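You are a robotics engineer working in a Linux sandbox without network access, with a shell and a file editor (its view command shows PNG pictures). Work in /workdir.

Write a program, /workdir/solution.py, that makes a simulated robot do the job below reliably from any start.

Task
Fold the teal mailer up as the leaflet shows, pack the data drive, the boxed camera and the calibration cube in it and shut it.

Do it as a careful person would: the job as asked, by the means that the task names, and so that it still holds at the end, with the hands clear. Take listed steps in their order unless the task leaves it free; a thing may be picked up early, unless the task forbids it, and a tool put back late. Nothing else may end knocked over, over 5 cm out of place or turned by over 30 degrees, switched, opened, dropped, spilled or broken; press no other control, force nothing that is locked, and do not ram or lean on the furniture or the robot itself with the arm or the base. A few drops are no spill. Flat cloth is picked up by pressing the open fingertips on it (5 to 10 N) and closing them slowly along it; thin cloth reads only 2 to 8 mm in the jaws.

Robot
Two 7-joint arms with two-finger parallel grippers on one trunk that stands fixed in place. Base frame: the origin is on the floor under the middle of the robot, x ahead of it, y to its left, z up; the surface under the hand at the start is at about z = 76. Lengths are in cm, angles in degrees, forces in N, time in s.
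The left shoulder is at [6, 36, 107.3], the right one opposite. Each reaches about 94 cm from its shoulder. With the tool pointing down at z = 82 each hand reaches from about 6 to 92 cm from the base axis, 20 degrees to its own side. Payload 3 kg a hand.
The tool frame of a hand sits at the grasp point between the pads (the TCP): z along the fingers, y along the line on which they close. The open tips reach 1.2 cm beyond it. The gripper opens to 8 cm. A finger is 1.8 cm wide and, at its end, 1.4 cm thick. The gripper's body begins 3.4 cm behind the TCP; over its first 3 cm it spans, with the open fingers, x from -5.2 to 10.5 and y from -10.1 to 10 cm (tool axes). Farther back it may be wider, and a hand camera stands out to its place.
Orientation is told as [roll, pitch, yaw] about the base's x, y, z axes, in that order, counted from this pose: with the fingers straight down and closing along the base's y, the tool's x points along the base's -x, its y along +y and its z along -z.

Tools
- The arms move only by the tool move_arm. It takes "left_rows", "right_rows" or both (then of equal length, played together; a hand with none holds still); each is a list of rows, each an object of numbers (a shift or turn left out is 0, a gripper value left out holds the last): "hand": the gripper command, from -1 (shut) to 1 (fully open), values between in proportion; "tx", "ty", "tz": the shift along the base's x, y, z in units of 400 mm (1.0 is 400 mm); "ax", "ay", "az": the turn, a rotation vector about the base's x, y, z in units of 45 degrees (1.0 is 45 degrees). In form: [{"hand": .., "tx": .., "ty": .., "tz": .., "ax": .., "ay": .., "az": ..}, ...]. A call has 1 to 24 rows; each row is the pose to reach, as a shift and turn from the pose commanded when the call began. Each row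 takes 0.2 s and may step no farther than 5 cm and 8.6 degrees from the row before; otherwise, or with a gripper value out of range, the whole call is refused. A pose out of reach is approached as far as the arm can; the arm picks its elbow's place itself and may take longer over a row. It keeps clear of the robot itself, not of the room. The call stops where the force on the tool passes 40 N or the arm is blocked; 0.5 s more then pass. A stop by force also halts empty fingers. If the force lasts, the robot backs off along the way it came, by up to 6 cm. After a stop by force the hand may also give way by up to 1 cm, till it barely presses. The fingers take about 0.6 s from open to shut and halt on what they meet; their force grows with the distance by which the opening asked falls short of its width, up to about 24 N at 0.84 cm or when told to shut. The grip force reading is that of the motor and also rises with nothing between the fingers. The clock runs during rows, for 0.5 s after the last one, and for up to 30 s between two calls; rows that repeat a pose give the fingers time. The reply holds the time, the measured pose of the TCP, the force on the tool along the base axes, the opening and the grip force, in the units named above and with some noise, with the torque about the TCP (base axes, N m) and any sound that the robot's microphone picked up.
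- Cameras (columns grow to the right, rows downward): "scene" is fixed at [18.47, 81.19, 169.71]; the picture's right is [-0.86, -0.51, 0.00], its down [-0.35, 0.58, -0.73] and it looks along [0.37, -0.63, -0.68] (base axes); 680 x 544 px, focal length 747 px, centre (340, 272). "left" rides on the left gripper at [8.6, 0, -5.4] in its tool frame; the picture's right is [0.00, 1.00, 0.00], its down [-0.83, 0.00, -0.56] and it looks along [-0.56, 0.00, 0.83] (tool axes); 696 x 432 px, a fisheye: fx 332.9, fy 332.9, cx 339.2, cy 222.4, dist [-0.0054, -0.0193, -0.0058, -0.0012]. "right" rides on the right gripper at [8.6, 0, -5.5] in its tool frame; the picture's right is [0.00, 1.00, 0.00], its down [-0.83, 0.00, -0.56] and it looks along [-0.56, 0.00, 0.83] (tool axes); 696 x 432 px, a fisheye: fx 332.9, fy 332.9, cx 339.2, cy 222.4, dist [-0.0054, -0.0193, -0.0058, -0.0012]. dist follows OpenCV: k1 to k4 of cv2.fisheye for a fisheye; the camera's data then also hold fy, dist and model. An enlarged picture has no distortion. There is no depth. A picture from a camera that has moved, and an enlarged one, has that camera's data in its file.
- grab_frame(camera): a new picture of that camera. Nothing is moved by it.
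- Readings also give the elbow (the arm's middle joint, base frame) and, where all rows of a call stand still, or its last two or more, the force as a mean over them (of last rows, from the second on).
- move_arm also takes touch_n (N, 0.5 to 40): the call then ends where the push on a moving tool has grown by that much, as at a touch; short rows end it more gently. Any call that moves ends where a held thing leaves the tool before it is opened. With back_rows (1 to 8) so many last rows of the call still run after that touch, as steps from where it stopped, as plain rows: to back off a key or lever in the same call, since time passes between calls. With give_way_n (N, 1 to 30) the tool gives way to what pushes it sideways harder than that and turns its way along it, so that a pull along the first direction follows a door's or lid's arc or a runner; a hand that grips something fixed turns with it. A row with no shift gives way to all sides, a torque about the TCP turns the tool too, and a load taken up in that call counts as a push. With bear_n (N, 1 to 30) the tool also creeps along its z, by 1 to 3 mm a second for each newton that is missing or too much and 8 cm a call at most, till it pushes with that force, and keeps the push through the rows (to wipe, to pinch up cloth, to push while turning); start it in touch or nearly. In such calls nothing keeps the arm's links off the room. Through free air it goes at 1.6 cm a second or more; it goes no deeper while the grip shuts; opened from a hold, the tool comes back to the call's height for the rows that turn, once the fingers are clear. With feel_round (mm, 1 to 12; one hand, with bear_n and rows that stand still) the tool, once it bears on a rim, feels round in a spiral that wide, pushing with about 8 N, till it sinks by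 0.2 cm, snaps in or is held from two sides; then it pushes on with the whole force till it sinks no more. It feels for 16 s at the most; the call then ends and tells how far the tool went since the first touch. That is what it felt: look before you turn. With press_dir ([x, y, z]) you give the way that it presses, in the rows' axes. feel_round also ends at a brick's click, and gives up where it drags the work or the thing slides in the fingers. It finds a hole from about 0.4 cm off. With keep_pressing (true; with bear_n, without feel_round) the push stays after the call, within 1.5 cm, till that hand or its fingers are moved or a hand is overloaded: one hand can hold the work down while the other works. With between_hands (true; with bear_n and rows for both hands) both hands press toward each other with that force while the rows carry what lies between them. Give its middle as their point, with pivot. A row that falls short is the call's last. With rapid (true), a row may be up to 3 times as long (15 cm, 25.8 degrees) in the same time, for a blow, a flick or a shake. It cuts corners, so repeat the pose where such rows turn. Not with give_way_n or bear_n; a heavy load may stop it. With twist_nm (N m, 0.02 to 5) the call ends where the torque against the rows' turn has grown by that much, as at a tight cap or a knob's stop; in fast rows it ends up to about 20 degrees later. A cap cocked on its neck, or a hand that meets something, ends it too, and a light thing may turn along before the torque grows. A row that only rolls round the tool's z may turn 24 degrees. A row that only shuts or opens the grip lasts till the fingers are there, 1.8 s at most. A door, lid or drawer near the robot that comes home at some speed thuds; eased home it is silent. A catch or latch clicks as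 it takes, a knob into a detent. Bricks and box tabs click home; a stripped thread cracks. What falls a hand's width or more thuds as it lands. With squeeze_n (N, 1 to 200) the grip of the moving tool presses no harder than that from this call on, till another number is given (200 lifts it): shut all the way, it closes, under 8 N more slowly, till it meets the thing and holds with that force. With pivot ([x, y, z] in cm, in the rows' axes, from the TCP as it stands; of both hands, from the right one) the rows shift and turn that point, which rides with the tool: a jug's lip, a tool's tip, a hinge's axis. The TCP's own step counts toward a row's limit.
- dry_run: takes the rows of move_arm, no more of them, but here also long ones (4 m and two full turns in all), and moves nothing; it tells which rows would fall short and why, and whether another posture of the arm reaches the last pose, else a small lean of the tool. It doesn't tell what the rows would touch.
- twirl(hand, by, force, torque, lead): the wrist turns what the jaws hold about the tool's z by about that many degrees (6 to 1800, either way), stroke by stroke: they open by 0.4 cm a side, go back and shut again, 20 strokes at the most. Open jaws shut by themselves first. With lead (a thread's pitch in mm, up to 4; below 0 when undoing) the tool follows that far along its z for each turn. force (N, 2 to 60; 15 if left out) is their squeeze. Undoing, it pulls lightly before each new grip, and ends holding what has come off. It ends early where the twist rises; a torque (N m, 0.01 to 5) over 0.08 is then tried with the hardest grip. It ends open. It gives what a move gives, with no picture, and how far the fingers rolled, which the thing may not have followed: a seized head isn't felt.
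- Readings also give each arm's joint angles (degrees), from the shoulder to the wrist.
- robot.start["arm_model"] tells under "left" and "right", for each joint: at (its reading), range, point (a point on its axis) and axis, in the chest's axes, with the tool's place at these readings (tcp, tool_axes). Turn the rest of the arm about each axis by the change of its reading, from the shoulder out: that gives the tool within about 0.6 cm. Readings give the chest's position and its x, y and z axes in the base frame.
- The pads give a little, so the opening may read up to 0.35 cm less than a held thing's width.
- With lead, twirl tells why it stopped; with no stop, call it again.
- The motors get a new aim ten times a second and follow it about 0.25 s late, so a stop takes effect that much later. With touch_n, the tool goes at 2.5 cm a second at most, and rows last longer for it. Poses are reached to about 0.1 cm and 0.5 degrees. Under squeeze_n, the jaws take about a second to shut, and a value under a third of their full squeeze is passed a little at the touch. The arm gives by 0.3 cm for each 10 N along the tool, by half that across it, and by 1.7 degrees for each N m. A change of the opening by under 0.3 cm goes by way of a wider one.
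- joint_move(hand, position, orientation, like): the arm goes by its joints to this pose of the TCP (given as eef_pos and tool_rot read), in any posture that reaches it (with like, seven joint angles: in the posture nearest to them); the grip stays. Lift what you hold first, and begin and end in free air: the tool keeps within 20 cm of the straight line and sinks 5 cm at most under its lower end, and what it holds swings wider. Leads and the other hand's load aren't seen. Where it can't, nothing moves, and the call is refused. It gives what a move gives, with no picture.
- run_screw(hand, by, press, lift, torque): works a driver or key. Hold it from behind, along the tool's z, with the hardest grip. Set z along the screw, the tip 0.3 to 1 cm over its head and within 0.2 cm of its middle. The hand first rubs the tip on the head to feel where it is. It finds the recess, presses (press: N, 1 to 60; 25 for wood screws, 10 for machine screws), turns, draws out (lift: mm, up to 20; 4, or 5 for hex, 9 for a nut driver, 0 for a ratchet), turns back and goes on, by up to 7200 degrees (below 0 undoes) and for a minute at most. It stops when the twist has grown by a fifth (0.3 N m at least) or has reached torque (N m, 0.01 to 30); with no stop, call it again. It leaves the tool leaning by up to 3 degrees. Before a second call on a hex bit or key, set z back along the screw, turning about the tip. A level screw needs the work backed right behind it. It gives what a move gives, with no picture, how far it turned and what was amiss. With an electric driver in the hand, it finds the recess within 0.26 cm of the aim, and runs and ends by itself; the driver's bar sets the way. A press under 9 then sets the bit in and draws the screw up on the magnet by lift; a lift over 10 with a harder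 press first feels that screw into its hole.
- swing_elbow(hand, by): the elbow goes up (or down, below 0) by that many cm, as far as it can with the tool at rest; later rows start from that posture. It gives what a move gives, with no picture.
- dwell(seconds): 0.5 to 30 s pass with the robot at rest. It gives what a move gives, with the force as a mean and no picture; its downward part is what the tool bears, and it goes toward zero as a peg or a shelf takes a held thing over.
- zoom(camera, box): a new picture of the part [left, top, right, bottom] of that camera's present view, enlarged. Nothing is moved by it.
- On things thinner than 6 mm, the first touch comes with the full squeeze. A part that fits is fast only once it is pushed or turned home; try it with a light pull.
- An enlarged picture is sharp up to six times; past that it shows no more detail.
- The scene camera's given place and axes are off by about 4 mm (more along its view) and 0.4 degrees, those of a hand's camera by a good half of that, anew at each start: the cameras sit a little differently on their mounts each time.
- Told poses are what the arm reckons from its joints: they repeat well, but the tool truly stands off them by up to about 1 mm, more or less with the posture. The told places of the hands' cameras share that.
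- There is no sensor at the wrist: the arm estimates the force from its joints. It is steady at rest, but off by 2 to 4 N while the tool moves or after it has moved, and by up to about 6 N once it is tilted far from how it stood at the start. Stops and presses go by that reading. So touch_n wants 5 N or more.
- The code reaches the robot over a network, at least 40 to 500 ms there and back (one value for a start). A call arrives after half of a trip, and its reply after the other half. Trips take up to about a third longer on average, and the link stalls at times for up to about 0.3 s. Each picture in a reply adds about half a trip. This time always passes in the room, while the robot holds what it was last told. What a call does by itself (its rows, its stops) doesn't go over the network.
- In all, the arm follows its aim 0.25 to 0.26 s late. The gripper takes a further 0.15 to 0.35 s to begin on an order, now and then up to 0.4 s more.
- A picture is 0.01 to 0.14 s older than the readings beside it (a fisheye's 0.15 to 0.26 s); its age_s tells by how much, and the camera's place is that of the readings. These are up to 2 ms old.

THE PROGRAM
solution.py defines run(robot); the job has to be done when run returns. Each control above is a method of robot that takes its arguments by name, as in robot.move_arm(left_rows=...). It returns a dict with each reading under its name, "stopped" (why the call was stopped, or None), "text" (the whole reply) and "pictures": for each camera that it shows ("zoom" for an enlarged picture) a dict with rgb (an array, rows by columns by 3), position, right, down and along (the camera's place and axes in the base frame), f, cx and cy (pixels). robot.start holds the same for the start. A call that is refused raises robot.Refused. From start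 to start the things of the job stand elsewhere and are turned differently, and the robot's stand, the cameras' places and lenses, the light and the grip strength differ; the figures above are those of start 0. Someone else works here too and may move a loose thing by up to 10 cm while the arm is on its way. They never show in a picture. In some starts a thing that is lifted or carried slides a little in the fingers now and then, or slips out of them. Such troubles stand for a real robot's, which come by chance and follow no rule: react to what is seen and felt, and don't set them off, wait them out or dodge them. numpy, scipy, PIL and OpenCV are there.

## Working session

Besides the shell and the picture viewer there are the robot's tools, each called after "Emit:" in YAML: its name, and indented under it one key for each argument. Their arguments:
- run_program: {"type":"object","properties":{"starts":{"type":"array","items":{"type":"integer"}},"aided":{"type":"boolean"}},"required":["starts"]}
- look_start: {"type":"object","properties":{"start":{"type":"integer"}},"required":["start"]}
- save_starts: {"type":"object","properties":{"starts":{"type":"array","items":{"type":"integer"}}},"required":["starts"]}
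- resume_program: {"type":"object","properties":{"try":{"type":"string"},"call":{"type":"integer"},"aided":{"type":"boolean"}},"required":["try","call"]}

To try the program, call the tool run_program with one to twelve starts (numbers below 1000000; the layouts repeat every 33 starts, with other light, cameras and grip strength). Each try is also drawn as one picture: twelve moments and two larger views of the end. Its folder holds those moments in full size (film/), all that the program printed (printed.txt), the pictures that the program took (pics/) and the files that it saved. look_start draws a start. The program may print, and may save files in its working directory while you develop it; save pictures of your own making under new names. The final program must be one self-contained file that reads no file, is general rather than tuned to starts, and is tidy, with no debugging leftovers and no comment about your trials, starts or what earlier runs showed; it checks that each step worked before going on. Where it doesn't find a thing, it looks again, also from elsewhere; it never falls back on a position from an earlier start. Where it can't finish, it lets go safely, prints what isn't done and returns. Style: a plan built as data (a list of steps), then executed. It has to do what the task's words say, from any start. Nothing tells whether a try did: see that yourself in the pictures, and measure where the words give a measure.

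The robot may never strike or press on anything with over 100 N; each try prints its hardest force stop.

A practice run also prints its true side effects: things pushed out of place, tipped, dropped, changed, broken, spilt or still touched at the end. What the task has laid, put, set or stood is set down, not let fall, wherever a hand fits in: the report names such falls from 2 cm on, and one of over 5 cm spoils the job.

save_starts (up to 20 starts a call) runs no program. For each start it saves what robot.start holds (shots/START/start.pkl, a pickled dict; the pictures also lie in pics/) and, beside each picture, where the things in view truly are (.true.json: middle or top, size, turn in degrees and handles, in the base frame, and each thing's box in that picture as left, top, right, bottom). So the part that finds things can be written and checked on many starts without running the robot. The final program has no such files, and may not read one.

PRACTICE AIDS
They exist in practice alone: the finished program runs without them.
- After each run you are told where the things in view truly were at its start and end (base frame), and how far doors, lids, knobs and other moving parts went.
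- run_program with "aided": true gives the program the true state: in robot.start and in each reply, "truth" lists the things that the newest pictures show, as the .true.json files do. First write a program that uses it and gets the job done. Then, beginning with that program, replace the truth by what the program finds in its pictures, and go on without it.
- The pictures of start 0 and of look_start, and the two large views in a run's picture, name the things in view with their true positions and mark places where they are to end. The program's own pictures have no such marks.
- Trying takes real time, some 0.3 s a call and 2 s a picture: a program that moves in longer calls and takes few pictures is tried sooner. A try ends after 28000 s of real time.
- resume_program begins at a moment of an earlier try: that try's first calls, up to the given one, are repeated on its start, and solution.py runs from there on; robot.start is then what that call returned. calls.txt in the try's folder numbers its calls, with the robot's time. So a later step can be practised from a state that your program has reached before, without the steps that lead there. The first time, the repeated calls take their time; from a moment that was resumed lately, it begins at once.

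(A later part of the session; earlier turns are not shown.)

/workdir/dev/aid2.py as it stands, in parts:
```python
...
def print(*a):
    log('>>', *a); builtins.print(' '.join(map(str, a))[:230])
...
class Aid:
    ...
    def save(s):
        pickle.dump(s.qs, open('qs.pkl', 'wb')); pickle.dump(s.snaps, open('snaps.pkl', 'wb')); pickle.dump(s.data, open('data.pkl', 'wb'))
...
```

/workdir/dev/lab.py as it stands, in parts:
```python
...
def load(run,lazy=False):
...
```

Emit:
run_program:
  starts: [28,29,30,31,32,200,205,210,215,222]

```text
start 28: the program ran to its end; ended at 752 s after 352 calls; force stops 0; side effects: none; picture: runs/081_start28/film.png
truly, at the start (base frame, cm): teal mailer middle [46.2, 10.0, 76.1], turned -87.0 degrees; data drive middle [51.9, -22.1, 77.3], turned -51.0 degrees; teal mailer inside top [46.6, 10.0, 76.3], turned -87.0 degrees; boxed camera middle [57.4, -17.0, 77.7], turned -44.0 degrees; calibration cube middle [46.8, -26.9, 77.8], turned -35.0 degrees; teal mailer lid middle [63.2, 10.9, 76.1], turned to -0.0 degrees (shut 90.0, open 0.0); teal mailer tuck flap middle [71.2, 11.4, 76.1], turned to -0.0 degrees (shut 90.0, open 0.0); teal mailer left lid wing middle [62.7, 21.3, 76.1], turned to 0.0 degrees (shut 90.0, open 0.0); teal mailer back wall middle [54.8, 10.5, 76.1], turned to -0.0 degrees (shut 90.0, open 0.0); teal mailer right lid wing middle [63.8, 0.6, 76.1], turned to 0.0 degrees (shut 90.0, open 0.0); teal mailer left back ear middle [54.0, 21.9, 76.1], turned to 0.0 degrees (shut 90.0, open 0.0); teal mailer right back ear middle [55.3, -1.0, 76.1], turned to 0.0 degrees (shut 90.0, open 0.0); mailer leaflet middle [90.5, 11.6, 89.3], turned -107.0 degrees; post tray middle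 [51.9, -22.1, 76.6], turned -47.0 degrees; teal mailer left outer wall middle [45.6, 22.2, 76.1], turned to -0.0 degrees (shut 90.0, open 0.0); teal mailer left wall top middle [45.4, 25.5, 76.1], turned to 0.0 degrees (shut 90.0, open 0.0)
truly, at the end (base frame, cm): teal mailer right wall top middle [51.8, 4.8, 82.0], turned to 86.6 degrees (shut 90.0, open 0.0); teal mailer left wall top middle [51.9, 22.8, 82.0], turned to 88.6 degrees (shut 90.0, open 0.0); teal mailer lid middle [51.9, 13.8, 81.7], turned to 91.0 degrees (shut 90.0, open 0.0); teal mailer right lid wing middle [51.8, 5.7, 79.6], turned to 91.4 degrees (shut 90.0, open 0.0); teal mailer left lid wing middle [51.9, 22.0, 79.6], turned to 91.0 degrees (shut 90.0, open 0.0); teal mailer right inner wall middle [51.8, 5.2, 79.1], turned to 92.7 degrees (shut 90.0, open 0.0); teal mailer right outer wall middle [51.8, 4.5, 79.1], turned to 89.5 degrees (shut 90.0, open 0.0); teal mailer left outer wall middle [51.9, 23.2, 79.1], turned to 89.5 degrees (shut 90.0, open 0.0); teal mailer left inner wall middle [51.9, 22.4, 79.1], turned to 90.7 degrees (shut 90.0, open 0.0); teal mailer back wall middle [57.4, 13.8, 79.1], turned to 91.3 degrees (shut 90.0, open 0.0); teal mailer front wall middle [46.1, 13.8, 79.0], turned to 88.2 degrees (shut 90.0, open 0.0)
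truly, parts that move: teal mailer lid turns from 90 (shut) to 0 (open) degrees: -0 at the start, -2.3 to 91 on the way, 91 at the end; teal mailer tuck flap turns from 90 (shut) to 0 (open) degrees: -0 at the start, -0.3 to 106.6 on the way, 88.5 at the end; teal mailer left lid wing turns from 90 (shut) to 0 (open) degrees: 0 at the start, 0 to 157.9 on the way, 91 at the end; teal mailer back wall turns from 90 (shut) to 0 (open) degrees: -0 at the start, -0 to 148 on the way, 91.3 at the end; teal mailer right lid wing turns from 90 (shut) to 0 (open) degrees: 0 at the start, 0 to 158.6 on the way, 91.4 at the end; teal mailer left back ear turns from 90 (shut) to 0 (open) degrees: 0 at the start, -13.2 to 158.8 on the way, 89.7 at the end; teal mailer right back ear turns from 90 (shut) to 0 (open) degrees: 0 at the start, -27.8 to 151.9 on the way, 89.5 at the end; teal mailer left outer wall turns from 90 (shut) to 0 (open) degrees: -0 at the start, -0 to 90.6 on the way, 89.5 at the end
The mailer is folded, packed and shut.

start 29: the program ran to its end; ended at 839 s after 363 calls; force stops 0; side effects: none; picture: runs/081_start29/film.png
truly, at the start (base frame, cm): teal mailer middle [53.8, 20.1, 76.1], turned -82.0 degrees; data drive middle [68.0, -9.9, 77.3], turned -90.0 degrees; teal mailer inside top [54.2, 20.1, 76.3], turned -82.0 degrees; boxed camera middle [75.5, -9.4, 77.7], turned -83.0 degrees; calibration cube middle [61.0, -10.4, 77.8], turned -74.0 degrees; post tray middle [68.0, -9.9, 76.6], turned -86.0 degrees; teal mailer right inner wall middle [56.4, 1.6, 76.1], turned to 0.0 degrees (shut 90.0, open 0.0); teal mailer right wall top middle [55.9, 4.7, 76.1], turned to 0.0 degrees (shut 90.0, open 0.0);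 teal mailer left outer wall middle [52.1, 32.2, 76.1], turned to -0.0 degrees (shut 90.0, open 0.0); teal mailer right outer wall middle [55.5, 7.9, 76.1], turned to -0.0 degrees (shut 90.0, open 0.0); teal mailer left wall top middle [51.7, 35.4, 76.1], turned to 0.0 degrees (shut 90.0, open 0.0); teal mailer left front ear middle [43.9, 30.3, 76.1], turned to -0.0 degrees (shut 90.0, open 0.0); teal mailer left back ear middle [60.6, 32.6, 76.1], turned to 0.0 degrees (shut 90.0, open 0.0); teal mailer front wall middle [45.4, 18.9, 76.1], turned to -0.0 degrees (shut 90.0, open 0.0); toy eggplant middle [82.2, -24.7, 77.6], turned -81.0 degrees; teal mailer left inner wall middle [51.3, 38.6, 76.1], turned to 0.0 degrees (shut 90.0, open 0.0)
truly, at the end (base frame, cm): teal mailer right wall top middle [53.6, 10.4, 82.0], turned to 88.2 degrees (shut 90.0, open 0.0); teal mailer left wall top middle [54.0, 28.5, 82.0], turned to 85.0 degrees (shut 90.0, open 0.0); teal mailer lid middle [53.8, 19.5, 81.7], turned to 91.0 degrees (shut 90.0, open 0.0); teal mailer right lid wing middle [53.6, 11.3, 79.6], turned to 91.3 degrees (shut 90.0, open 0.0); teal mailer left lid wing middle [54.0, 27.6, 79.6], turned to 92.1 degrees (shut 90.0, open 0.0); teal mailer right inner wall middle [53.6, 10.8, 79.1], turned to 91.0 degrees (shut 90.0, open 0.0); teal mailer right outer wall middle [53.6, 10.1, 79.1], turned to 89.5 degrees (shut 90.0, open 0.0); teal mailer left inner wall middle [54.0, 28.1, 79.2], turned to 94.3 degrees (shut 90.0, open 0.0); teal mailer left outer wall middle [54.0, 28.8, 79.1], turned to 89.6 degrees (shut 90.0, open 0.0); teal mailer back wall middle [59.3, 19.3, 79.1], turned to 91.3 degrees (shut 90.0, open 0.0); teal mailer tuck flap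 middle [48.4, 19.6, 78.9], turned to 88.5 degrees (shut 90.0, open 0.0); teal mailer front wall middle [48.0, 19.6, 79.0], turned to 87.8 degrees (shut 90.0, open 0.0); post tray middle [68.0, -9.9, 76.6], turned -86.0 degrees
truly, parts that move: teal mailer right inner wall turns from 90 (shut) to 0 (open) degrees: 0 at the start, 0 to 107.6 on the way, 91 at the end; teal mailer right wall top turns from 90 (shut) to 0 (open) degrees: 0 at the start, -0.4 to 89 on the way, 88.2 at the end; teal mailer left outer wall turns from 90 (shut) to 0 (open) degrees: -0 at the start, -0.2 to 90.6 on the way, 89.6 at the end; teal mailer right outer wall turns from 90 (shut) to 0 (open) degrees: -0 at the start, -0 to 90.5 on the way, 89.5 at the end; teal mailer left wall top turns from 90 (shut) to 0 (open) degrees: 0 at the start, -0.4 to 85 on the way, 85 at the end; teal mailer left front ear turns from 90 (shut) to 0 (open) degrees: -0 at the start, -12.9 to 160.7 on the way, 89.9 at the end; teal mailer left back ear turns from 90 (shut) to 0 (open) degrees: 0 at the start, -15.2 to 159.5 on the way, 90.1 at the end; teal mailer front wall turns from 90 (shut) to 0 (open) degrees: -0 at the start, -0.1 to 142.5 on the way, 87.8 at the end
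The mailer is folded, packed and shut.

start 30: the program ran to its end; ended at 876 s after 358 calls; force stops 0; side effects: none; picture: runs/081_start30/film.png
truly, at the start (base frame, cm): teal mailer middle [51.1, 7.8, 76.1], turned -62.0 degrees; data drive middle [56.7, -30.9, 77.3], turned 108.0 degrees; teal mailer inside top [51.5, 8.0, 76.3], turned -62.0 degrees; boxed camera middle [49.7, -33.7, 77.7], turned 115.0 degrees; calibration cube middle [63.2, -28.4, 77.8], turned 124.0 degrees; teal mailer front wall middle [43.6, 3.8, 76.1], turned to 0.0 degrees (shut 90.0, open 0.0); teal mailer back wall middle [58.7, 11.8, 76.1], turned to -0.0 degrees (shut 90.0, open 0.0); teal mailer right front ear middle [49.1, -6.3, 76.1], turned to -0.0 degrees (shut 90.0, open 0.0); teal mailer right outer wall middle [56.9, -3.0, 76.1], turned to -0.0 degrees (shut 90.0, open 0.0); teal mailer left front ear middle [38.3, 14.0, 76.1], turned to -0.0 degrees (shut 90.0, open 0.0); teal mailer left outer wall middle [45.4, 18.6, 76.1], turned to -0.0 degrees (shut 90.0, open 0.0); teal mailer right wall top middle [58.4, -5.9, 76.1], turned to 0.0 degrees (shut 90.0, open 0.0); teal mailer left wall top middle [43.8, 21.4, 76.1], turned to 0.0 degrees (shut 90.0, open 0.0); teal mailer right back ear middle [63.9, 1.6, 76.1], turned to 0.0 degrees (shut 90.0, open 0.0); teal mailer left back ear middle [53.1, 21.9, 76.1], turned to 0.0 degrees (shut 90.0, open 0.0); teal mailer right inner wall middle [59.9, -8.7, 76.1], turned to 0.0 degrees (shut 90.0, open 0.0)
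truly, at the end (base frame, cm): teal mailer right wall top middle [53.5, 0.0, 82.0], turned to 87.1 degrees (shut 90.0, open 0.0); teal mailer left wall top middle [54.1, 18.0, 82.0], turned to 86.3 degrees (shut 90.0, open 0.0); teal mailer lid middle [53.8, 9.0, 81.7], turned to 91.1 degrees (shut 90.0, open 0.0); teal mailer right lid wing middle [53.6, 0.9, 79.6], turned to 91.9 degrees (shut 90.0, open 0.0); teal mailer left lid wing middle [54.1, 17.1, 79.6], turned to 91.4 degrees (shut 90.0, open 0.0); teal mailer right inner wall middle [53.5, 0.4, 79.1], turned to 92.2 degrees (shut 90.0, open 0.0); teal mailer right outer wall middle [53.5, -0.4, 79.1], turned to 89.5 degrees (shut 90.0, open 0.0); teal mailer left inner wall middle [54.1, 17.6, 79.1], turned to 93.0 degrees (shut 90.0, open 0.0); teal mailer left outer wall middle [54.1, 18.3, 79.1], turned to 89.5 degrees (shut 90.0, open 0.0); teal mailer back wall middle [59.4, 8.8, 79.1], turned to 91.3 degrees (shut 90.0, open 0.0); teal mailer tuck flap middle [48.4, 9.2, 78.9], turned to 88.4 degrees (shut 90.0, open 0.0); teal mailer front wall middle [48.0, 9.2, 79.0], turned to 87.0 degrees (shut 90.0, open 0.0)
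truly, parts that move: teal mailer front wall turns from 90 (shut) to 0 (open) degrees: 0 at the start, 0 to 145.9 on the way, 87 at the end; teal mailer back wall turns from 90 (shut) to 0 (open) degrees: -0 at the start, -0 to 148 on the way, 91.3 at the end; teal mailer right front ear turns from 90 (shut) to 0 (open) degrees: -0 at the start, -21.7 to 160.3 on the way, 89.5 at the end; teal mailer right outer wall turns from 90 (shut) to 0 (open) degrees: -0 at the start, -0.5 to 90.5 on the way, 89.5 at the end; teal mailer left front ear turns from 90 (shut) to 0 (open) degrees: -0 at the start, -21.7 to 161.6 on the way, 89.7 at the end; teal mailer left outer wall turns from 90 (shut) to 0 (open) degrees: -0 at the start, -0 to 90.6 on the way, 89.5 at the end; teal mailer right wall top turns from 90 (shut) to 0 (open) degrees: 0 at the start, -0.4 to 87.4 on the way, 87.1 at the end; teal mailer left wall top turns from 90 (shut) to 0 (open) degrees: 0 at the start, -0.4 to 86.4 on the way, 86.3 at the end
The mailer is folded, packed and shut.

start 31: the program ran to its end; ended at 727 s after 351 calls; force stops 0; side effects: none; picture: runs/081_start31/film.png
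truly, at the start (base frame, cm): teal mailer middle [53.2, 25.7, 76.1], turned -96.0 degrees; data drive middle [56.4, -15.1, 77.3], turned -62.0 degrees; teal mailer inside top [53.6, 25.7, 76.3], turned -96.0 degrees; boxed camera middle [62.8, -11.1, 77.7], turned -55.0 degrees; calibration cube middle [50.5, -18.8, 77.8], turned -46.0 degrees; toy eggplant middle [77.2, -24.7, 77.6], turned -81.0 degrees; post tray middle [56.4, -15.1, 76.6], turned -58.0 degrees; teal mailer left back ear middle [62.7, 36.4, 76.1], turned to 0.0 degrees (shut 90.0, open 0.0); teal mailer back wall middle [61.7, 24.9, 76.1], turned to -0.0 degrees (shut 90.0, open 0.0); teal mailer left outer wall middle [54.4, 37.9, 76.1], turned to -0.0 degrees (shut 90.0, open 0.0); teal mailer left wall top middle [54.7, 41.2, 76.1], turned to 0.0 degrees (shut 90.0, open 0.0); teal mailer left lid wing middle [71.1, 34.4, 76.1], turned to 0.0 degrees (shut 90.0, open 0.0); teal mailer lid middle [70.1, 24.1, 76.1], turned to -0.0 degrees (shut 90.0, open 0.0); teal mailer left inner wall middle [55.0, 44.3, 76.1], turned to 0.0 degrees (shut 90.0, open 0.0); teal mailer left front ear middle [45.9, 38.0, 76.1], turned to -0.0 degrees (shut 90.0, open 0.0); teal mailer front wall middle [44.7, 26.6, 76.1], turned to 0.0 degrees (shut 90.0, open 0.0)
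truly, at the end (base frame, cm): teal mailer right wall top middle [52.0, 7.0, 82.0], turned to 84.5 degrees (shut 90.0, open 0.0); teal mailer left wall top middle [52.7, 25.1, 82.0], turned to 83.4 degrees (shut 90.0, open 0.0); teal mailer lid middle [52.3, 16.0, 81.7], turned to 91.1 degrees (shut 90.0, open 0.0); teal mailer right lid wing middle [52.0, 7.9, 79.6], turned to 91.0 degrees (shut 90.0, open 0.0); teal mailer left lid wing middle [52.6, 24.2, 79.6], turned to 90.9 degrees (shut 90.0, open 0.0); teal mailer right inner wall middle [52.0, 7.4, 79.2], turned to 94.7 degrees (shut 90.0, open 0.0); teal mailer right outer wall middle [52.0, 6.7, 79.1], turned to 89.5 degrees (shut 90.0, open 0.0); teal mailer left inner wall middle [52.6, 24.7, 79.2], turned to 95.8 degrees (shut 90.0, open 0.0); teal mailer left outer wall middle [52.7, 25.4, 79.1], turned to 89.6 degrees (shut 90.0, open 0.0); teal mailer back wall middle [57.9, 15.8, 79.1], turned to 91.3 degrees (shut 90.0, open 0.0); teal mailer front wall middle [46.5, 16.3, 79.0], turned to 87.7 degrees (shut 90.0, open 0.0); post tray middle [56.4, -15.1, 76.6], turned -58.0 degrees
truly, parts that move: teal mailer left back ear turns from 90 (shut) to 0 (open) degrees: 0 at the start, -15.8 to 158.1 on the way, 89.5 at the end; teal mailer back wall turns from 90 (shut) to 0 (open) degrees: -0 at the start, -0 to 149.5 on the way, 91.3 at the end; teal mailer left outer wall turns from 90 (shut) to 0 (open) degrees: -0 at the start, -0 to 90.5 on the way, 89.6 at the end; teal mailer left wall top turns from 90 (shut) to 0 (open) degrees: 0 at the start, -0.5 to 83.4 on the way, 83.4 at the end; teal mailer left lid wing turns from 90 (shut) to 0 (open) degrees: 0 at the start, 0 to 158.8 on the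 way, 90.9 at the end; teal mailer lid turns from 90 (shut) to 0 (open) degrees: -0 at the start, -3.1 to 91.1 on the way, 91.1 at the end; teal mailer left inner wall turns from 90 (shut) to 0 (open) degrees: 0 at the start, 0 to 107.6 on the way, 95.8 at the end; teal mailer left front ear turns from 90 (shut) to 0 (open) degrees: -0 at the start, -6.6 to 160.1 on the way, 89.7 at the end
The mailer is folded, packed and shut.

start 32: the program ran to its end; ended at 740 s after 362 calls; force stops 0; side effects: none; picture: runs/081_start32/film.png
truly, at the start (base frame, cm): teal mailer middle [60.0, 14.9, 76.1], turned -78.0 degrees; data drive middle [64.6, -19.2, 77.3], turned -111.0 degrees; teal mailer inside top [60.3, 15.0, 76.3], turned -78.0 degrees; boxed camera middle [71.7, -21.3, 77.7], turned -104.0 degrees; calibration cube middle [57.9, -17.1, 77.8], turned -95.0 degrees; teal mailer left outer wall middle [57.4, 26.9, 76.1], turned to -0.0 degrees (shut 90.0, open 0.0); teal mailer left wall top middle [56.7, 30.0, 76.1], turned to 0.0 degrees (shut 90.0, open 0.0); teal mailer left front ear middle [49.3, 24.3, 76.1], turned to -0.0 degrees (shut 90.0, open 0.0); teal mailer left inner wall middle [56.1, 33.1, 76.1], turned to 0.0 degrees (shut 90.0, open 0.0); teal mailer left back ear middle [65.8, 27.9, 76.1], turned to 0.0 degrees (shut 90.0, open 0.0); teal mailer front wall middle [51.6, 13.1, 76.1], turned to 0.0 degrees (shut 90.0, open 0.0); post tray middle [64.6, -19.2, 76.6], turned -107.0 degrees; teal mailer back wall middle [68.3, 16.7, 76.1], turned to -0.0 degrees (shut 90.0, open 0.0); teal mailer left lid wing middle [74.5, 28.5, 76.1], turned to 0.0 degrees (shut 90.0, open 0.0); teal mailer lid middle [76.5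, 18.4, 76.1], turned to -0.0 degrees (shut 90.0, open 0.0); teal mailer right outer wall middle [62.5, 2.9, 76.1], turned to -0.0 degrees (shut 90.0, open 0.0)
truly, at the end (base frame, cm): teal mailer right wall top middle [56.4, 4.8, 82.0], turned to 87.8 degrees (shut 90.0, open 0.0); teal mailer left wall top middle [56.6, 22.9, 82.0], turned to 87.8 degrees (shut 90.0, open 0.0); teal mailer lid middle [56.5, 13.8, 81.8], turned to 90.6 degrees (shut 90.0, open 0.0); teal mailer right lid wing middle [56.4, 5.7, 79.6], turned to 90.5 degrees (shut 90.0, open 0.0); teal mailer left lid wing middle [56.6, 22.0, 79.6], turned to 90.8 degrees (shut 90.0, open 0.0); teal mailer right inner wall middle [56.4, 5.2, 79.1], turned to 91.5 degrees (shut 90.0, open 0.0); teal mailer right outer wall middle [56.4, 4.5, 79.1], turned to 89.5 degrees (shut 90.0, open 0.0); teal mailer left outer wall middle [56.6, 23.2, 79.1], turned to 89.5 degrees (shut 90.0, open 0.0); teal mailer left inner wall middle [56.6, 22.5, 79.1], turned to 91.5 degrees (shut 90.0, open 0.0); teal mailer back wall middle [62.1, 13.8, 79.1], turned to 91.3 degrees (shut 90.0, open 0.0); teal mailer front wall middle [50.7, 13.9, 79.0], turned to 87.1 degrees (shut 90.0, open 0.0); post tray middle [64.6, -19.2, 76.6], turned -107.0 degrees
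truly, parts that move: teal mailer left outer wall turns from 90 (shut) to 0 (open) degrees: -0 at the start, -0.2 to 90.5 on the way, 89.5 at the end; teal mailer left wall top turns from 90 (shut) to 0 (open) degrees: 0 at the start, -0.4 to 89.3 on the way, 87.8 at the end; teal mailer left front ear turns from 90 (shut) to 0 (open) degrees: -0 at the start, -15.9 to 161 on the way, 89.7 at the end; teal mailer left inner wall turns from 90 (shut) to 0 (open) degrees: 0 at the start, 0 to 109.5 on the way, 91.5 at the end; teal mailer left back ear turns from 90 (shut) to 0 (open) degrees: 0 at the start, -13.4 to 157.5 on the way, 89.5 at the end; teal mailer front wall turns from 90 (shut) to 0 (open) degrees: 0 at the start, -0.1 to 143.7 on the way, 87.1 at the end; teal mailer back wall turns from 90 (shut) to 0 (open) degrees: -0 at the start, -0 to 148.2 on the way, 91.3 at the end; teal mailer left lid wing turns from 90 (shut) to 0 (open) degrees: 0 at the start, 0 to 158.5 on the way, 90.8 at the end
The mailer is folded, packed and shut.

start 200: the program ran to its end; ended at 765 s after 361 calls; force stops 0; side effects: none; picture: runs/081_start200/film.png
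truly, at the start (base frame, cm): teal mailer middle [60.1, 10.6, 76.1], turned -85.0 degrees; data drive middle [62.5, -24.7, 77.3], turned -128.0 degrees; teal mailer inside top [60.5, 10.6, 76.3], turned -85.0 degrees; boxed camera middle [68.7, -28.9, 77.7], turned -121.0 degrees; calibration cube middle [56.7, -20.8, 77.8], turned -112.0 degrees; teal mailer front wall middle [51.6, 9.8, 76.1], turned to 0.0 degrees (shut 90.0, open 0.0); teal mailer left outer wall middle [59.0, 22.8, 76.1], turned to -0.0 degrees (shut 90.0, open 0.0); teal mailer left front ear middle [50.7, 21.3, 76.1], turned to -0.0 degrees (shut 90.0, open 0.0); teal mailer back wall middle [68.6, 11.3, 76.1], turned to -0.0 degrees (shut 90.0, open 0.0); teal mailer right outer wall middle [61.1, -1.6, 76.1], turned to -0.0 degrees (shut 90.0, open 0.0); teal mailer right front ear middle [52.7, -1.6, 76.1], turned to -0.0 degrees (shut 90.0, open 0.0); teal mailer left wall top middle [58.8, 26.0, 76.1], turned to 0.0 degrees (shut 90.0, open 0.0); teal mailer left back ear middle [67.5, 22.7, 76.1], turned to 0.0 degrees (shut 90.0, open 0.0); teal mailer right back ear middle [69.4, -0.2, 76.1], turned to 0.0 degrees (shut 90.0, open 0.0); teal mailer right wall top middle [61.4, -4.9, 76.1], turned to 0.0 degrees (shut 90.0, open 0.0); post tray middle [62.5, -24.7, 76.6], turned -124.0 degrees
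truly, at the end (base frame, cm): teal mailer left wall top middle [55.1, 18.5, 82.0], turned to 82.9 degrees (shut 90.0, open 0.0); teal mailer right wall top middle [55.1, 0.5, 82.0], turned to 84.5 degrees (shut 90.0, open 0.0); teal mailer lid middle [55.1, 9.5, 81.8], turned to 89.8 degrees (shut 90.0, open 0.0); teal mailer right lid wing middle [55.1, 1.4, 79.7], turned to 91.9 degrees (shut 90.0, open 0.0); teal mailer left lid wing middle [55.1, 17.7, 79.7], turned to 90.3 degrees (shut 90.0, open 0.0); teal mailer left inner wall middle [55.1, 18.1, 79.2], turned to 96.3 degrees (shut 90.0, open 0.0); teal mailer right inner wall middle [55.1, 0.9, 79.2], turned to 94.8 degrees (shut 90.0, open 0.0); teal mailer left outer wall middle [55.1, 18.9, 79.1], turned to 89.6 degrees (shut 90.0, open 0.0); teal mailer right outer wall middle [55.1, 0.1, 79.1], turned to 89.5 degrees (shut 90.0, open 0.0); teal mailer back wall middle [60.7, 9.5, 79.1], turned to 91.3 degrees (shut 90.0, open 0.0); teal mailer tuck flap middle [49.7, 9.5, 79.2], turned to 89.7 degrees (shut 90.0, open 0.0); teal mailer front wall middle [49.3, 9.5, 79.0], turned to 87.4 degrees (shut 90.0, open 0.0); post tray middle [62.5, -24.8, 76.6], turned -124.0 degrees
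truly, parts that move: teal mailer front wall turns from 90 (shut) to 0 (open) degrees: 0 at the start, 0 to 143.2 on the way, 87.4 at the end; teal mailer left outer wall turns from 90 (shut) to 0 (open) degrees: -0 at the start, -0.1 to 90.6 on the way, 89.6 at the end; teal mailer left front ear turns from 90 (shut) to 0 (open) degrees: -0 at the start, -14.4 to 160.4 on the way, 89.6 at the end; teal mailer back wall turns from 90 (shut) to 0 (open) degrees: -0 at the start, -0 to 147.5 on the way, 91.3 at the end; teal mailer right outer wall turns from 90 (shut) to 0 (open) degrees: -0 at the start, -0 to 90.5 on the way, 89.5 at the end; teal mailer right front ear turns from 90 (shut) to 0 (open) degrees: -0 at the start, -14.4 to 161.2 on the way, 89.5 at the end; teal mailer left wall top turns from 90 (shut) to 0 (open) degrees: 0 at the start, -0.4 to 82.9 on the way, 82.9 at the end; teal mailer left back ear turns from 90 (shut) to 0 (open) degrees: 0 at the start, -12.5 to 159 on the way, 89.5 at the end
The mailer is folded, packed and shut.

start 205: the program ran to its end; ended at 852 s after 349 calls; force stops 0; side effects: none; picture: runs/081_start205/film.png
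truly, at the start (base frame, cm): teal mailer middle [61.5, 12.8, 76.1], turned -115.0 degrees; data drive middle [63.5, -24.6, 77.3], turned -158.0 degrees; teal mailer inside top [61.9, 12.7, 76.3], turned -115.0 degrees; boxed camera middle [66.8, -31.4, 77.7], turned -151.0 degrees; calibration cube middle [60.5, -18.3, 77.8], turned -142.0 degrees; teal mailer right front ear middle [49.1, 6.0, 76.1], turned to -0.0 degrees (shut 90.0, open 0.0); teal mailer front wall middle [53.8, 16.4, 76.1], turned to 0.0 degrees (shut 90.0, open 0.0); teal mailer right outer wall middle [56.4, 1.7, 76.1], turned to -0.0 degrees (shut 90.0, open 0.0); teal mailer right wall top middle [55.0, -1.2, 76.1], turned to 0.0 degrees (shut 90.0, open 0.0); post tray middle [63.5, -24.6, 76.6], turned -154.0 degrees; teal mailer right inner wall middle [53.7, -4.1, 76.1], turned to 0.0 degrees (shut 90.0, open 0.0); teal mailer left front ear middle [58.7, 26.8, 76.1], turned to -0.0 degrees (shut 90.0, open 0.0); teal mailer right back ear middle [64.3, -1.1, 76.1], turned to 0.0 degrees (shut 90.0, open 0.0); teal mailer back wall middle [69.3, 9.2, 76.1], turned to -0.0 degrees (shut 90.0, open 0.0); teal mailer left outer wall middle [66.7, 24.0, 76.1], turned to -0.0 degrees (shut 90.0, open 0.0); teal mailer left wall top middle [68.1, 26.9, 76.1], turned to 0.0 degrees (shut 90.0, open 0.0)
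truly, at the end (base frame, cm): teal mailer right wall top middle [53.6, 0.2, 82.0], turned to 85.2 degrees (shut 90.0, open 0.0); teal mailer left wall top middle [53.7, 18.2, 82.0], turned to 86.2 degrees (shut 90.0, open 0.0); teal mailer lid middle [53.7, 9.2, 81.7], turned to 91.1 degrees (shut 90.0, open 0.0); teal mailer right lid wing middle [53.6, 1.0, 79.6], turned to 90.7 degrees (shut 90.0, open 0.0); teal mailer left lid wing middle [53.7, 17.3, 79.6], turned to 91.8 degrees (shut 90.0, open 0.0); teal mailer right inner wall middle [53.6, 0.6, 79.2], turned to 94.1 degrees (shut 90.0, open 0.0); teal mailer right outer wall middle [53.6, -0.1, 79.1], turned to 89.5 degrees (shut 90.0, open 0.0); teal mailer left inner wall middle [53.7, 17.8, 79.1], turned to 93.1 degrees (shut 90.0, open 0.0); teal mailer left outer wall middle [53.7, 18.6, 79.1], turned to 89.5 degrees (shut 90.0, open 0.0); teal mailer back wall middle [59.2, 9.2, 79.1], turned to 91.3 degrees (shut 90.0, open 0.0); teal mailer tuck flap middle [48.2, 9.2, 78.9], turned to 88.4 degrees (shut 90.0, open 0.0); teal mailer front wall middle [47.9, 9.2, 79.0], turned to 87.6 degrees (shut 90.0, open 0.0); post tray middle [63.5, -24.6, 76.6], turned -154.0 degrees
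truly, parts that move: teal mailer right front ear turns from 90 (shut) to 0 (open) degrees: -0 at the start, -23.8 to 161.1 on the way, 89.5 at the end; teal mailer front wall turns from 90 (shut) to 0 (open) degrees: 0 at the start, 0 to 146.7 on the way, 87.6 at the end; teal mailer right outer wall turns from 90 (shut) to 0 (open) degrees: -0 at the start, -0.4 to 90.5 on the way, 89.5 at the end; teal mailer right wall top turns from 90 (shut) to 0 (open) degrees: 0 at the start, -0.5 to 85.3 on the way, 85.2 at the end; teal mailer right inner wall turns from 90 (shut) to 0 (open) degrees: 0 at the start, 0 to 107.6 on the way, 94.1 at the end; teal mailer left front ear turns from 90 (shut) to 0 (open) degrees: -0 at the start, -23.8 to 159.5 on the way, 89.7 at the end; teal mailer right back ear turns from 90 (shut) to 0 (open) degrees: 0 at the start, -26.3 to 151.8 on the way, 89.5 at the end; teal mailer back wall turns from 90 (shut) to 0 (open) degrees: -0 at the start, -0 to 147.2 on the way, 91.3 at the end
The mailer is folded, packed and shut.

start 210: the program ran to its end; ended at 907 s after 412 calls; force stops 0; side effects: none; picture: runs/081_start210/film.png
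truly, at the start (base frame, cm): teal mailer middle [66.5, 30.2, 76.1], turned -86.0 degrees; data drive middle [76.9, -2.7, 77.3], turned 85.0 degrees; teal mailer inside top [66.9, 30.2, 76.3], turned -86.0 degrees; boxed camera middle [69.4, -2.7, 77.7], turned 92.0 degrees; calibration cube middle [83.9, -2.8, 77.8], turned 101.0 degrees; teal mailer front wall middle [58.0, 29.6, 76.1], turned to 0.0 degrees (shut 90.0, open 0.0); teal mailer left front ear middle [57.3, 41.0, 76.1], turned to -0.0 degrees (shut 90.0, open 0.0); teal mailer left outer wall middle [65.6, 42.4, 76.1], turned to -0.0 degrees (shut 90.0, open 0.0); teal mailer left wall top middle [65.4, 45.6, 76.1], turned to 0.0 degrees (shut 90.0, open 0.0); teal mailer right front ear middle [59.0, 18.1, 76.1], turned to -0.0 degrees (shut 90.0, open 0.0); teal mailer left inner wall middle [65.2, 48.8, 76.1], turned to 0.0 degrees (shut 90.0, open 0.0); teal mailer back wall middle [75.1, 30.8, 76.1], turned to -0.0 degrees (shut 90.0, open 0.0); teal mailer right outer wall middle [67.4, 18.0, 76.1], turned to -0.0 degrees (shut 90.0, open 0.0); teal mailer left back ear middle [74.1, 42.3, 76.1], turned to 0.0 degrees (shut 90.0, open 0.0); teal mailer right wall top middle [67.6, 14.7, 76.1], turned to 0.0 degrees (shut 90.0, open 0.0); teal mailer right back ear middle [75.7, 19.3, 76.1], turned to 0.0 degrees (shut 90.0, open 0.0)
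truly, at the end (base frame, cm): teal mailer right wall top middle [56.5, 14.9, 82.0], turned to 84.2 degrees (shut 90.0, open 0.0); teal mailer left wall top middle [57.0, 32.9, 82.0], turned to 87.6 degrees (shut 90.0, open 0.0); teal mailer lid middle [56.8, 23.9, 81.7], turned to 91.1 degrees (shut 90.0, open 0.0); teal mailer right lid wing middle [56.5, 15.7, 79.6], turned to 89.6 degrees (shut 90.0, open 0.0); teal mailer left lid wing middle [57.0, 32.0, 79.6], turned to 91.1 degrees (shut 90.0, open 0.0); teal mailer right inner wall middle [56.5, 15.3, 79.2], turned to 95.0 degrees (shut 90.0, open 0.0); teal mailer right outer wall middle [56.5, 14.5, 79.1], turned to 89.6 degrees (shut 90.0, open 0.0); teal mailer left inner wall middle [57.0, 32.5, 79.1], turned to 91.7 degrees (shut 90.0, open 0.0); teal mailer left outer wall middle [57.0, 33.2, 79.1], turned to 89.5 degrees (shut 90.0, open 0.0); teal mailer back wall middle [62.3, 23.7, 79.1], turned to 91.3 degrees (shut 90.0, open 0.0); teal mailer front wall middle [51.0, 24.1, 79.0], turned to 88.4 degrees (shut 90.0, open 0.0); post tray middle [76.9, -2.8, 76.6], turned 90.0 degrees
truly, parts that move: teal mailer front wall turns from 90 (shut) to 0 (open) degrees: 0 at the start, 0 to 145.2 on the way, 88.4 at the end; teal mailer left front ear turns from 90 (shut) to 0 (open) degrees: -0 at the start, -19.6 to 159.3 on the way, 89.5 at the end; teal mailer left outer wall turns from 90 (shut) to 0 (open) degrees: -0 at the start, -0.6 to 90.5 on the way, 89.5 at the end; teal mailer left wall top turns from 90 (shut) to 0 (open) degrees: 0 at the start, -0.4 to 88.3 on the way, 87.6 at the end; teal mailer right front ear turns from 90 (shut) to 0 (open) degrees: -0 at the start, -19.6 to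 160.7 on the way, 89.7 at the end; teal mailer left inner wall turns from 90 (shut) to 0 (open) degrees: 0 at the start, 0 to 106.1 on the way, 91.7 at the end; teal mailer back wall turns from 90 (shut) to 0 (open) degrees: -0 at the start, -0 to 148 on the way, 91.3 at the end; teal mailer right outer wall turns from 90 (shut) to 0 (open) degrees: -0 at the start, -0 to 90.5 on the way, 89.6 at the end
pack the data drive: the jaws did not close on the middle of the data drive
The mailer is folded, packed and shut.

start 215: the program ran to its end; ended at 748 s after 361 calls; force stops 0; side effects: none; picture: runs/081_start215/film.png
truly, at the start (base frame, cm): teal mailer middle [59.3, 4.9, 76.1], turned -72.0 degrees; data drive middle [61.2, -29.9, 77.3], turned 106.0 degrees; teal mailer inside top [59.7, 5.0, 76.3], turned -72.0 degrees; boxed camera middle [54.2, -32.6, 77.7], turned 113.0 degrees; calibration cube middle [67.8, -27.5, 77.8], turned 122.0 degrees; teal mailer front wall middle [51.2, 2.2, 76.1], turned to 0.0 degrees (shut 90.0, open 0.0); teal mailer left front ear middle [47.7, 13.2, 76.1], turned to -0.0 degrees (shut 90.0, open 0.0); teal mailer left outer wall middle [55.5, 16.5, 76.1], turned to -0.0 degrees (shut 90.0, open 0.0); teal mailer right front ear middle [54.9, -8.7, 76.1], turned to -0.0 degrees (shut 90.0, open 0.0); teal mailer left wall top middle [54.5, 19.6, 76.1], turned to 0.0 degrees (shut 90.0, open 0.0); teal mailer left inner wall middle [53.5, 22.6, 76.1], turned to 0.0 degrees (shut 90.0, open 0.0); teal mailer right outer wall middle [63.1, -6.8, 76.1], turned to -0.0 degrees (shut 90.0, open 0.0); teal mailer back wall middle [67.5, 7.5, 76.1], turned to -0.0 degrees (shut 90.0, open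 0.0); teal mailer left back ear middle [63.8, 18.4, 76.1], turned to 0.0 degrees (shut 90.0, open 0.0); teal mailer right wall top middle [64.1, -9.8, 76.1], turned to 0.0 degrees (shut 90.0, open 0.0); post tray middle [61.2, -29.9, 76.6], turned 110.0 degrees
truly, at the end (base frame, cm): teal mailer right wall top middle [53.5, -0.2, 82.0], turned to 85.9 degrees (shut 90.0, open 0.0); teal mailer left wall top middle [53.3, 17.8, 82.0], turned to 82.1 degrees (shut 90.0, open 0.0); teal mailer lid middle [53.4, 8.8, 81.7], turned to 90.8 degrees (shut 90.0, open 0.0); teal mailer right lid wing middle [53.5, 0.6, 79.6], turned to 89.6 degrees (shut 90.0, open 0.0); teal mailer left lid wing middle [53.3, 16.9, 79.6], turned to 90.7 degrees (shut 90.0, open 0.0); teal mailer right inner wall middle [53.5, 0.1, 79.1], turned to 93.3 degrees (shut 90.0, open 0.0); teal mailer right outer wall middle [53.5, -0.6, 79.1], turned to 89.5 degrees (shut 90.0, open 0.0); teal mailer left inner wall middle [53.3, 17.4, 79.2], turned to 97.1 degrees (shut 90.0, open 0.0); teal mailer left outer wall middle [53.3, 18.1, 79.1], turned to 89.6 degrees (shut 90.0, open 0.0); teal mailer back wall middle [59.0, 8.8, 79.1], turned to 91.3 degrees (shut 90.0, open 0.0); teal mailer front wall middle [47.6, 8.7, 79.0], turned to 88.2 degrees (shut 90.0, open 0.0)
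truly, parts that move: teal mailer front wall turns from 90 (shut) to 0 (open) degrees: 0 at the start, 0 to 146 on the way, 88.2 at the end; teal mailer left front ear turns from 90 (shut) to 0 (open) degrees: -0 at the start, -21.9 to 159.5 on the way, 89.7 at the end; teal mailer left outer wall turns from 90 (shut) to 0 (open) degrees: -0 at the start, -0 to 90.5 on the way, 89.6 at the end; teal mailer right front ear turns from 90 (shut) to 0 (open) degrees: -0 at the start, -21.9 to 160.4 on the way, 89.5 at the end; teal mailer left wall top turns from 90 (shut) to 0 (open) degrees: 0 at the start, -0.4 to 82.2 on the way, 82.1 at the end; teal mailer left inner wall turns from 90 (shut) to 0 (open) degrees: 0 at the start, 0 to 109.9 on the way, 97.1 at the end; teal mailer right outer wall turns from 90 (shut) to 0 (open) degrees: -0 at the start, -0 to 90.5 on the way, 89.5 at the end; teal mailer back wall turns from 90 (shut) to 0 (open) degrees: -0 at the start, -0 to 147.6 on the way, 91.3 at the end
The mailer is folded, packed and shut.

start 222: the program ran to its end; ended at 728 s after 363 calls; force stops 0; side effects: none; picture: runs/081_start222/film.png
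truly, at the start (base frame, cm): teal mailer middle [62.3, 14.2, 76.1], turned -75.0 degrees; data drive middle [69.1, -28.9, 77.3], turned 122.0 degrees; teal mailer inside top [62.7, 14.3, 76.3], turned -75.0 degrees; boxed camera middle [63.1, -33.4, 77.7], turned 129.0 degrees; calibration cube middle [74.7, -24.8, 77.8], turned 138.0 degrees; teal mailer back wall middle [70.6, 16.4, 76.1], turned to -0.0 degrees (shut 90.0, open 0.0); teal mailer front wall middle [54.1, 11.9, 76.1], turned to 0.0 degrees (shut 90.0, open 0.0); teal mailer left outer wall middle [59.1, 26.0, 76.1], turned to -0.0 degrees (shut 90.0, open 0.0); teal mailer left back ear middle [67.4, 27.4, 76.1], turned to 0.0 degrees (shut 90.0, open 0.0); teal mailer right outer wall middle [65.5, 2.3, 76.1], turned to -0.0 degrees (shut 90.0, open 0.0); teal mailer right back ear middle [73.5, 5.3, 76.1], turned to 0.0 degrees (shut 90.0, open 0.0); teal mailer lid middle [78.7, 18.6, 76.1], turned to -0.0 degrees (shut 90.0, open 0.0); teal mailer left wall top middle [58.3, 29.1, 76.1], turned to 0.0 degrees (shut 90.0, open 0.0); teal mailer left front ear middle [51.2, 23.0, 76.1], turned to -0.0 degrees (shut 90.0, open 0.0); teal mailer right wall top middle [66.4, -0.8, 76.1], turned to 0.0 degrees (shut 90.0, open 0.0); teal mailer right front ear middle [57.2, 0.9, 76.1], turned to -0.0 degrees (shut 90.0, open 0.0)
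truly, at the end (base frame, cm): teal mailer right wall top middle [56.4, -0.3, 82.0], turned to 84.6 degrees (shut 90.0, open 0.0); teal mailer left wall top middle [56.2, 17.8, 82.0], turned to 82.7 degrees (shut 90.0, open 0.0); teal mailer lid middle [56.3, 8.8, 81.7], turned to 90.9 degrees (shut 90.0, open 0.0); teal mailer right lid wing middle [56.4, 0.6, 79.6], turned to 90.9 degrees (shut 90.0, open 0.0); teal mailer left lid wing middle [56.2, 16.9, 79.6], turned to 91.4 degrees (shut 90.0, open 0.0); teal mailer left inner wall middle [56.2, 17.4, 79.2], turned to 96.5 degrees (shut 90.0, open 0.0); teal mailer right inner wall middle [56.4, 0.1, 79.2], turned to 94.6 degrees (shut 90.0, open 0.0); teal mailer right outer wall middle [56.4, -0.6, 79.1], turned to 89.5 degrees (shut 90.0, open 0.0); teal mailer left outer wall middle [56.2, 18.1, 79.1], turned to 89.6 degrees (shut 90.0, open 0.0); teal mailer back wall middle [61.9, 8.8, 79.1], turned to 91.3 degrees (shut 90.0, open 0.0); teal mailer tuck flap middle [50.9, 8.7, 79.0], turned to 88.6 degrees (shut 90.0, open 0.0); teal mailer front wall middle [50.5, 8.7, 79.0], turned to 88.2 degrees (shut 90.0, open 0.0)
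truly, parts that move: teal mailer back wall turns from 90 (shut) to 0 (open) degrees: -0 at the start, -0 to 148.2 on the way, 91.3 at the end; teal mailer front wall turns from 90 (shut) to 0 (open) degrees: 0 at the start, 0 to 145.2 on the way, 88.2 at the end; teal mailer left outer wall turns from 90 (shut) to 0 (open) degrees: -0 at the start, -0.1 to 90.6 on the way, 89.6 at the end; teal mailer left back ear turns from 90 (shut) to 0 (open) degrees: 0 at the start, -13.3 to 158.8 on the way, 89.7 at the end; teal mailer right outer wall turns from 90 (shut) to 0 (open) degrees: -0 at the start, -0 to 90.5 on the way, 89.5 at the end; teal mailer right back ear turns from 90 (shut) to 0 (open) degrees: 0 at the start, -27.8 to 152.6 on the way, 89.5 at the end; teal mailer lid turns from 90 (shut) to 0 (open) degrees: -0 at the start, -2.4 to 90.9 on the way, 90.9 at the end; teal mailer left wall top turns from 90 (shut) to 0 (open) degrees: 0 at the start, -0.4 to 82.7 on the way, 82.7 at the end
The mailer is folded, packed and shut.
```

```bash
cd /workdir/runs; ls 081_start28 081_start28/film; ls 081_start28/pics | grep png | tail -24 | tr '\n' ' '; ls 081_start28/pics | grep -c png
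```

```text
081_start28:
calls.txt
film
film.png
pics
printed.txt
solution.py

081_start28/film:
00_0s.png
01_20s.png
02_56s.png
03_91s.png
04_117s.png
05_172s.png
06_219s.png
07_313s.png
08_396s.png
09_490s.png
10_678s.png
11_752s.png
277_right.png 281_right.png 284_left.png 286_right.png 297_left.png 298_right.png 301_right.png 305_right.png 310_right.png 314_right.png 317_left.png 319_right.png 326_left.png 327_right.png 332_right.png 346_left.png 347_right.png 351_left.png 365_left.png 366_right.png 370_left.png 385_right.png 399_left.png 400_right.png 68
```

```bash
cd /workdir/dev; cat > chk.py <<'E'
import sys,glob,json,numpy as np,cv2
from PIL import Image, ImageDraw
# for each try: the last paired look before the wings (packed) and the last paired look (shut), cropped round the teal
tiles=[]
for run in sorted(sum([glob.glob('/workdir/runs/'+a+'*') for a in sys.argv[1:]],[])):
    P=sorted(glob.glob(run+'/pics/*.png')); num=lambda p:int(p.split('/')[-1].split('_')[0])
    pairs=[(a,b) for a,b in zip(P,P[1:]) if 'left' in a and 'right' in b and num(b)==num(a)+1]
    row=[]
    for p in (pairs[-4][1],pairs[-1][1]):
        im=np.array(Image.open(p).convert('RGB')).astype(int); m=((im[...,1]-im[...,0]>15)&(im[...,2]-im[...,0]>8)&(im[...,1]>=im[...,2]-4)).astype(np.uint8)
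        m=cv2.morphologyEx(m,cv2.MORPH_CLOSE,np.ones((9,9))); n,l,s,c=cv2.connectedComponentsWithStats(m); k=1+s[1:,4].argmax(); x,y=s[k,0]+s[k,2]//2,s[k,1]+s[k,3]//2
        t=Image.open(p).convert('RGB').crop((x-110,y-125,x+110,y+125)).point(lambda v:int(255*(v/255)**.7)); row.append(t)
    T=Image.new('RGB',(220,500)); T.paste(row[0],(0,0)); T.paste(row[1],(0,250)); ImageDraw.Draw(T).text((3,3),run.split('start')[-1],fill='yellow'); tiles.append(T)
c=min(6,(len(tiles)+1)//2 if len(tiles)>6 else 6); S=Image.new('RGB',(220*c,500*((len(tiles)+c-1)//c)))
for i,t in enumerate(tiles): S.paste(t,(220*(i%c),500*(i//c)))
S.save('/tmp/m.png')
E
python chk.py 081
```

```text
(no output)
```

View /tmp/m.png

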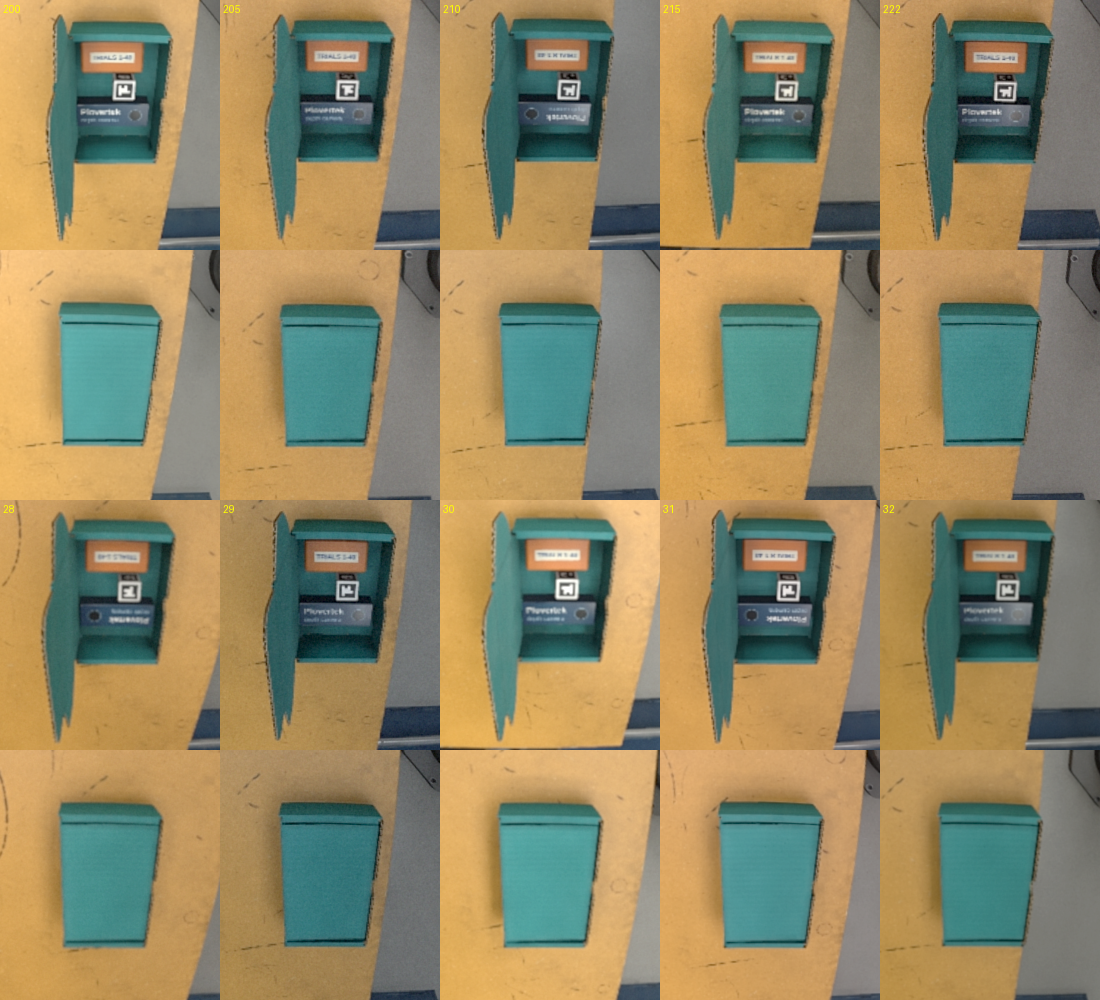

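```bash
cd /workdir/runs/081_start210; ls pics | grep png | tr '\n' ' ' | cut -c500-; echo; python - <<'E'
import glob,json
from PIL import Image, ImageDraw
P=sorted(glob.glob('pics/*right.png'))
sel=[p for p in P if json.load(open(p[:-4]+'.json')).get('position',[0,99])[1]<8 and json.load(open(p[:-4]+'.json'))['position'][0]>70][:6]
print(sel)
S=Image.new('RGB',(3*464,2*288))
for i,p in enumerate(sel):
    t=Image.open(p).convert('RGB').resize((464,288)); ImageDraw.Draw(t).text((3,3),p,fill='yellow'); S.paste(t,(464*(i%3),288*(i//3)))
S.save('/tmp/m.png')
E
```

```text
241_left.png 268_left.png 269_right.png 272_right.png 275_right.png 280_right.png 288_left.png 289_right.png 292_right.png 296_right.png 300_right.png 304_right.png 307_left.png 309_right.png 317_left.png 318_right.png 321_right.png 323_right.png 326_right.png 331_right.png 335_right.png 338_left.png 340_right.png 351_left.png 352_right.png 355_right.png 358_right.png 362_right.png 366_right.png 370_left.png 372_right.png 379_left.png 380_right.png 384_right.png 398_left.png 399_right.png 403_left.png 417_left.png 418_right.png 421_left.png 436_right.png 444_right.png 463_left.png 464_right.png 

['pics/275_right.png', 'pics/280_right.png', 'pics/296_right.png', 'pics/300_right.png', 'pics/358_right.png', 'pics/362_right.png']
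```

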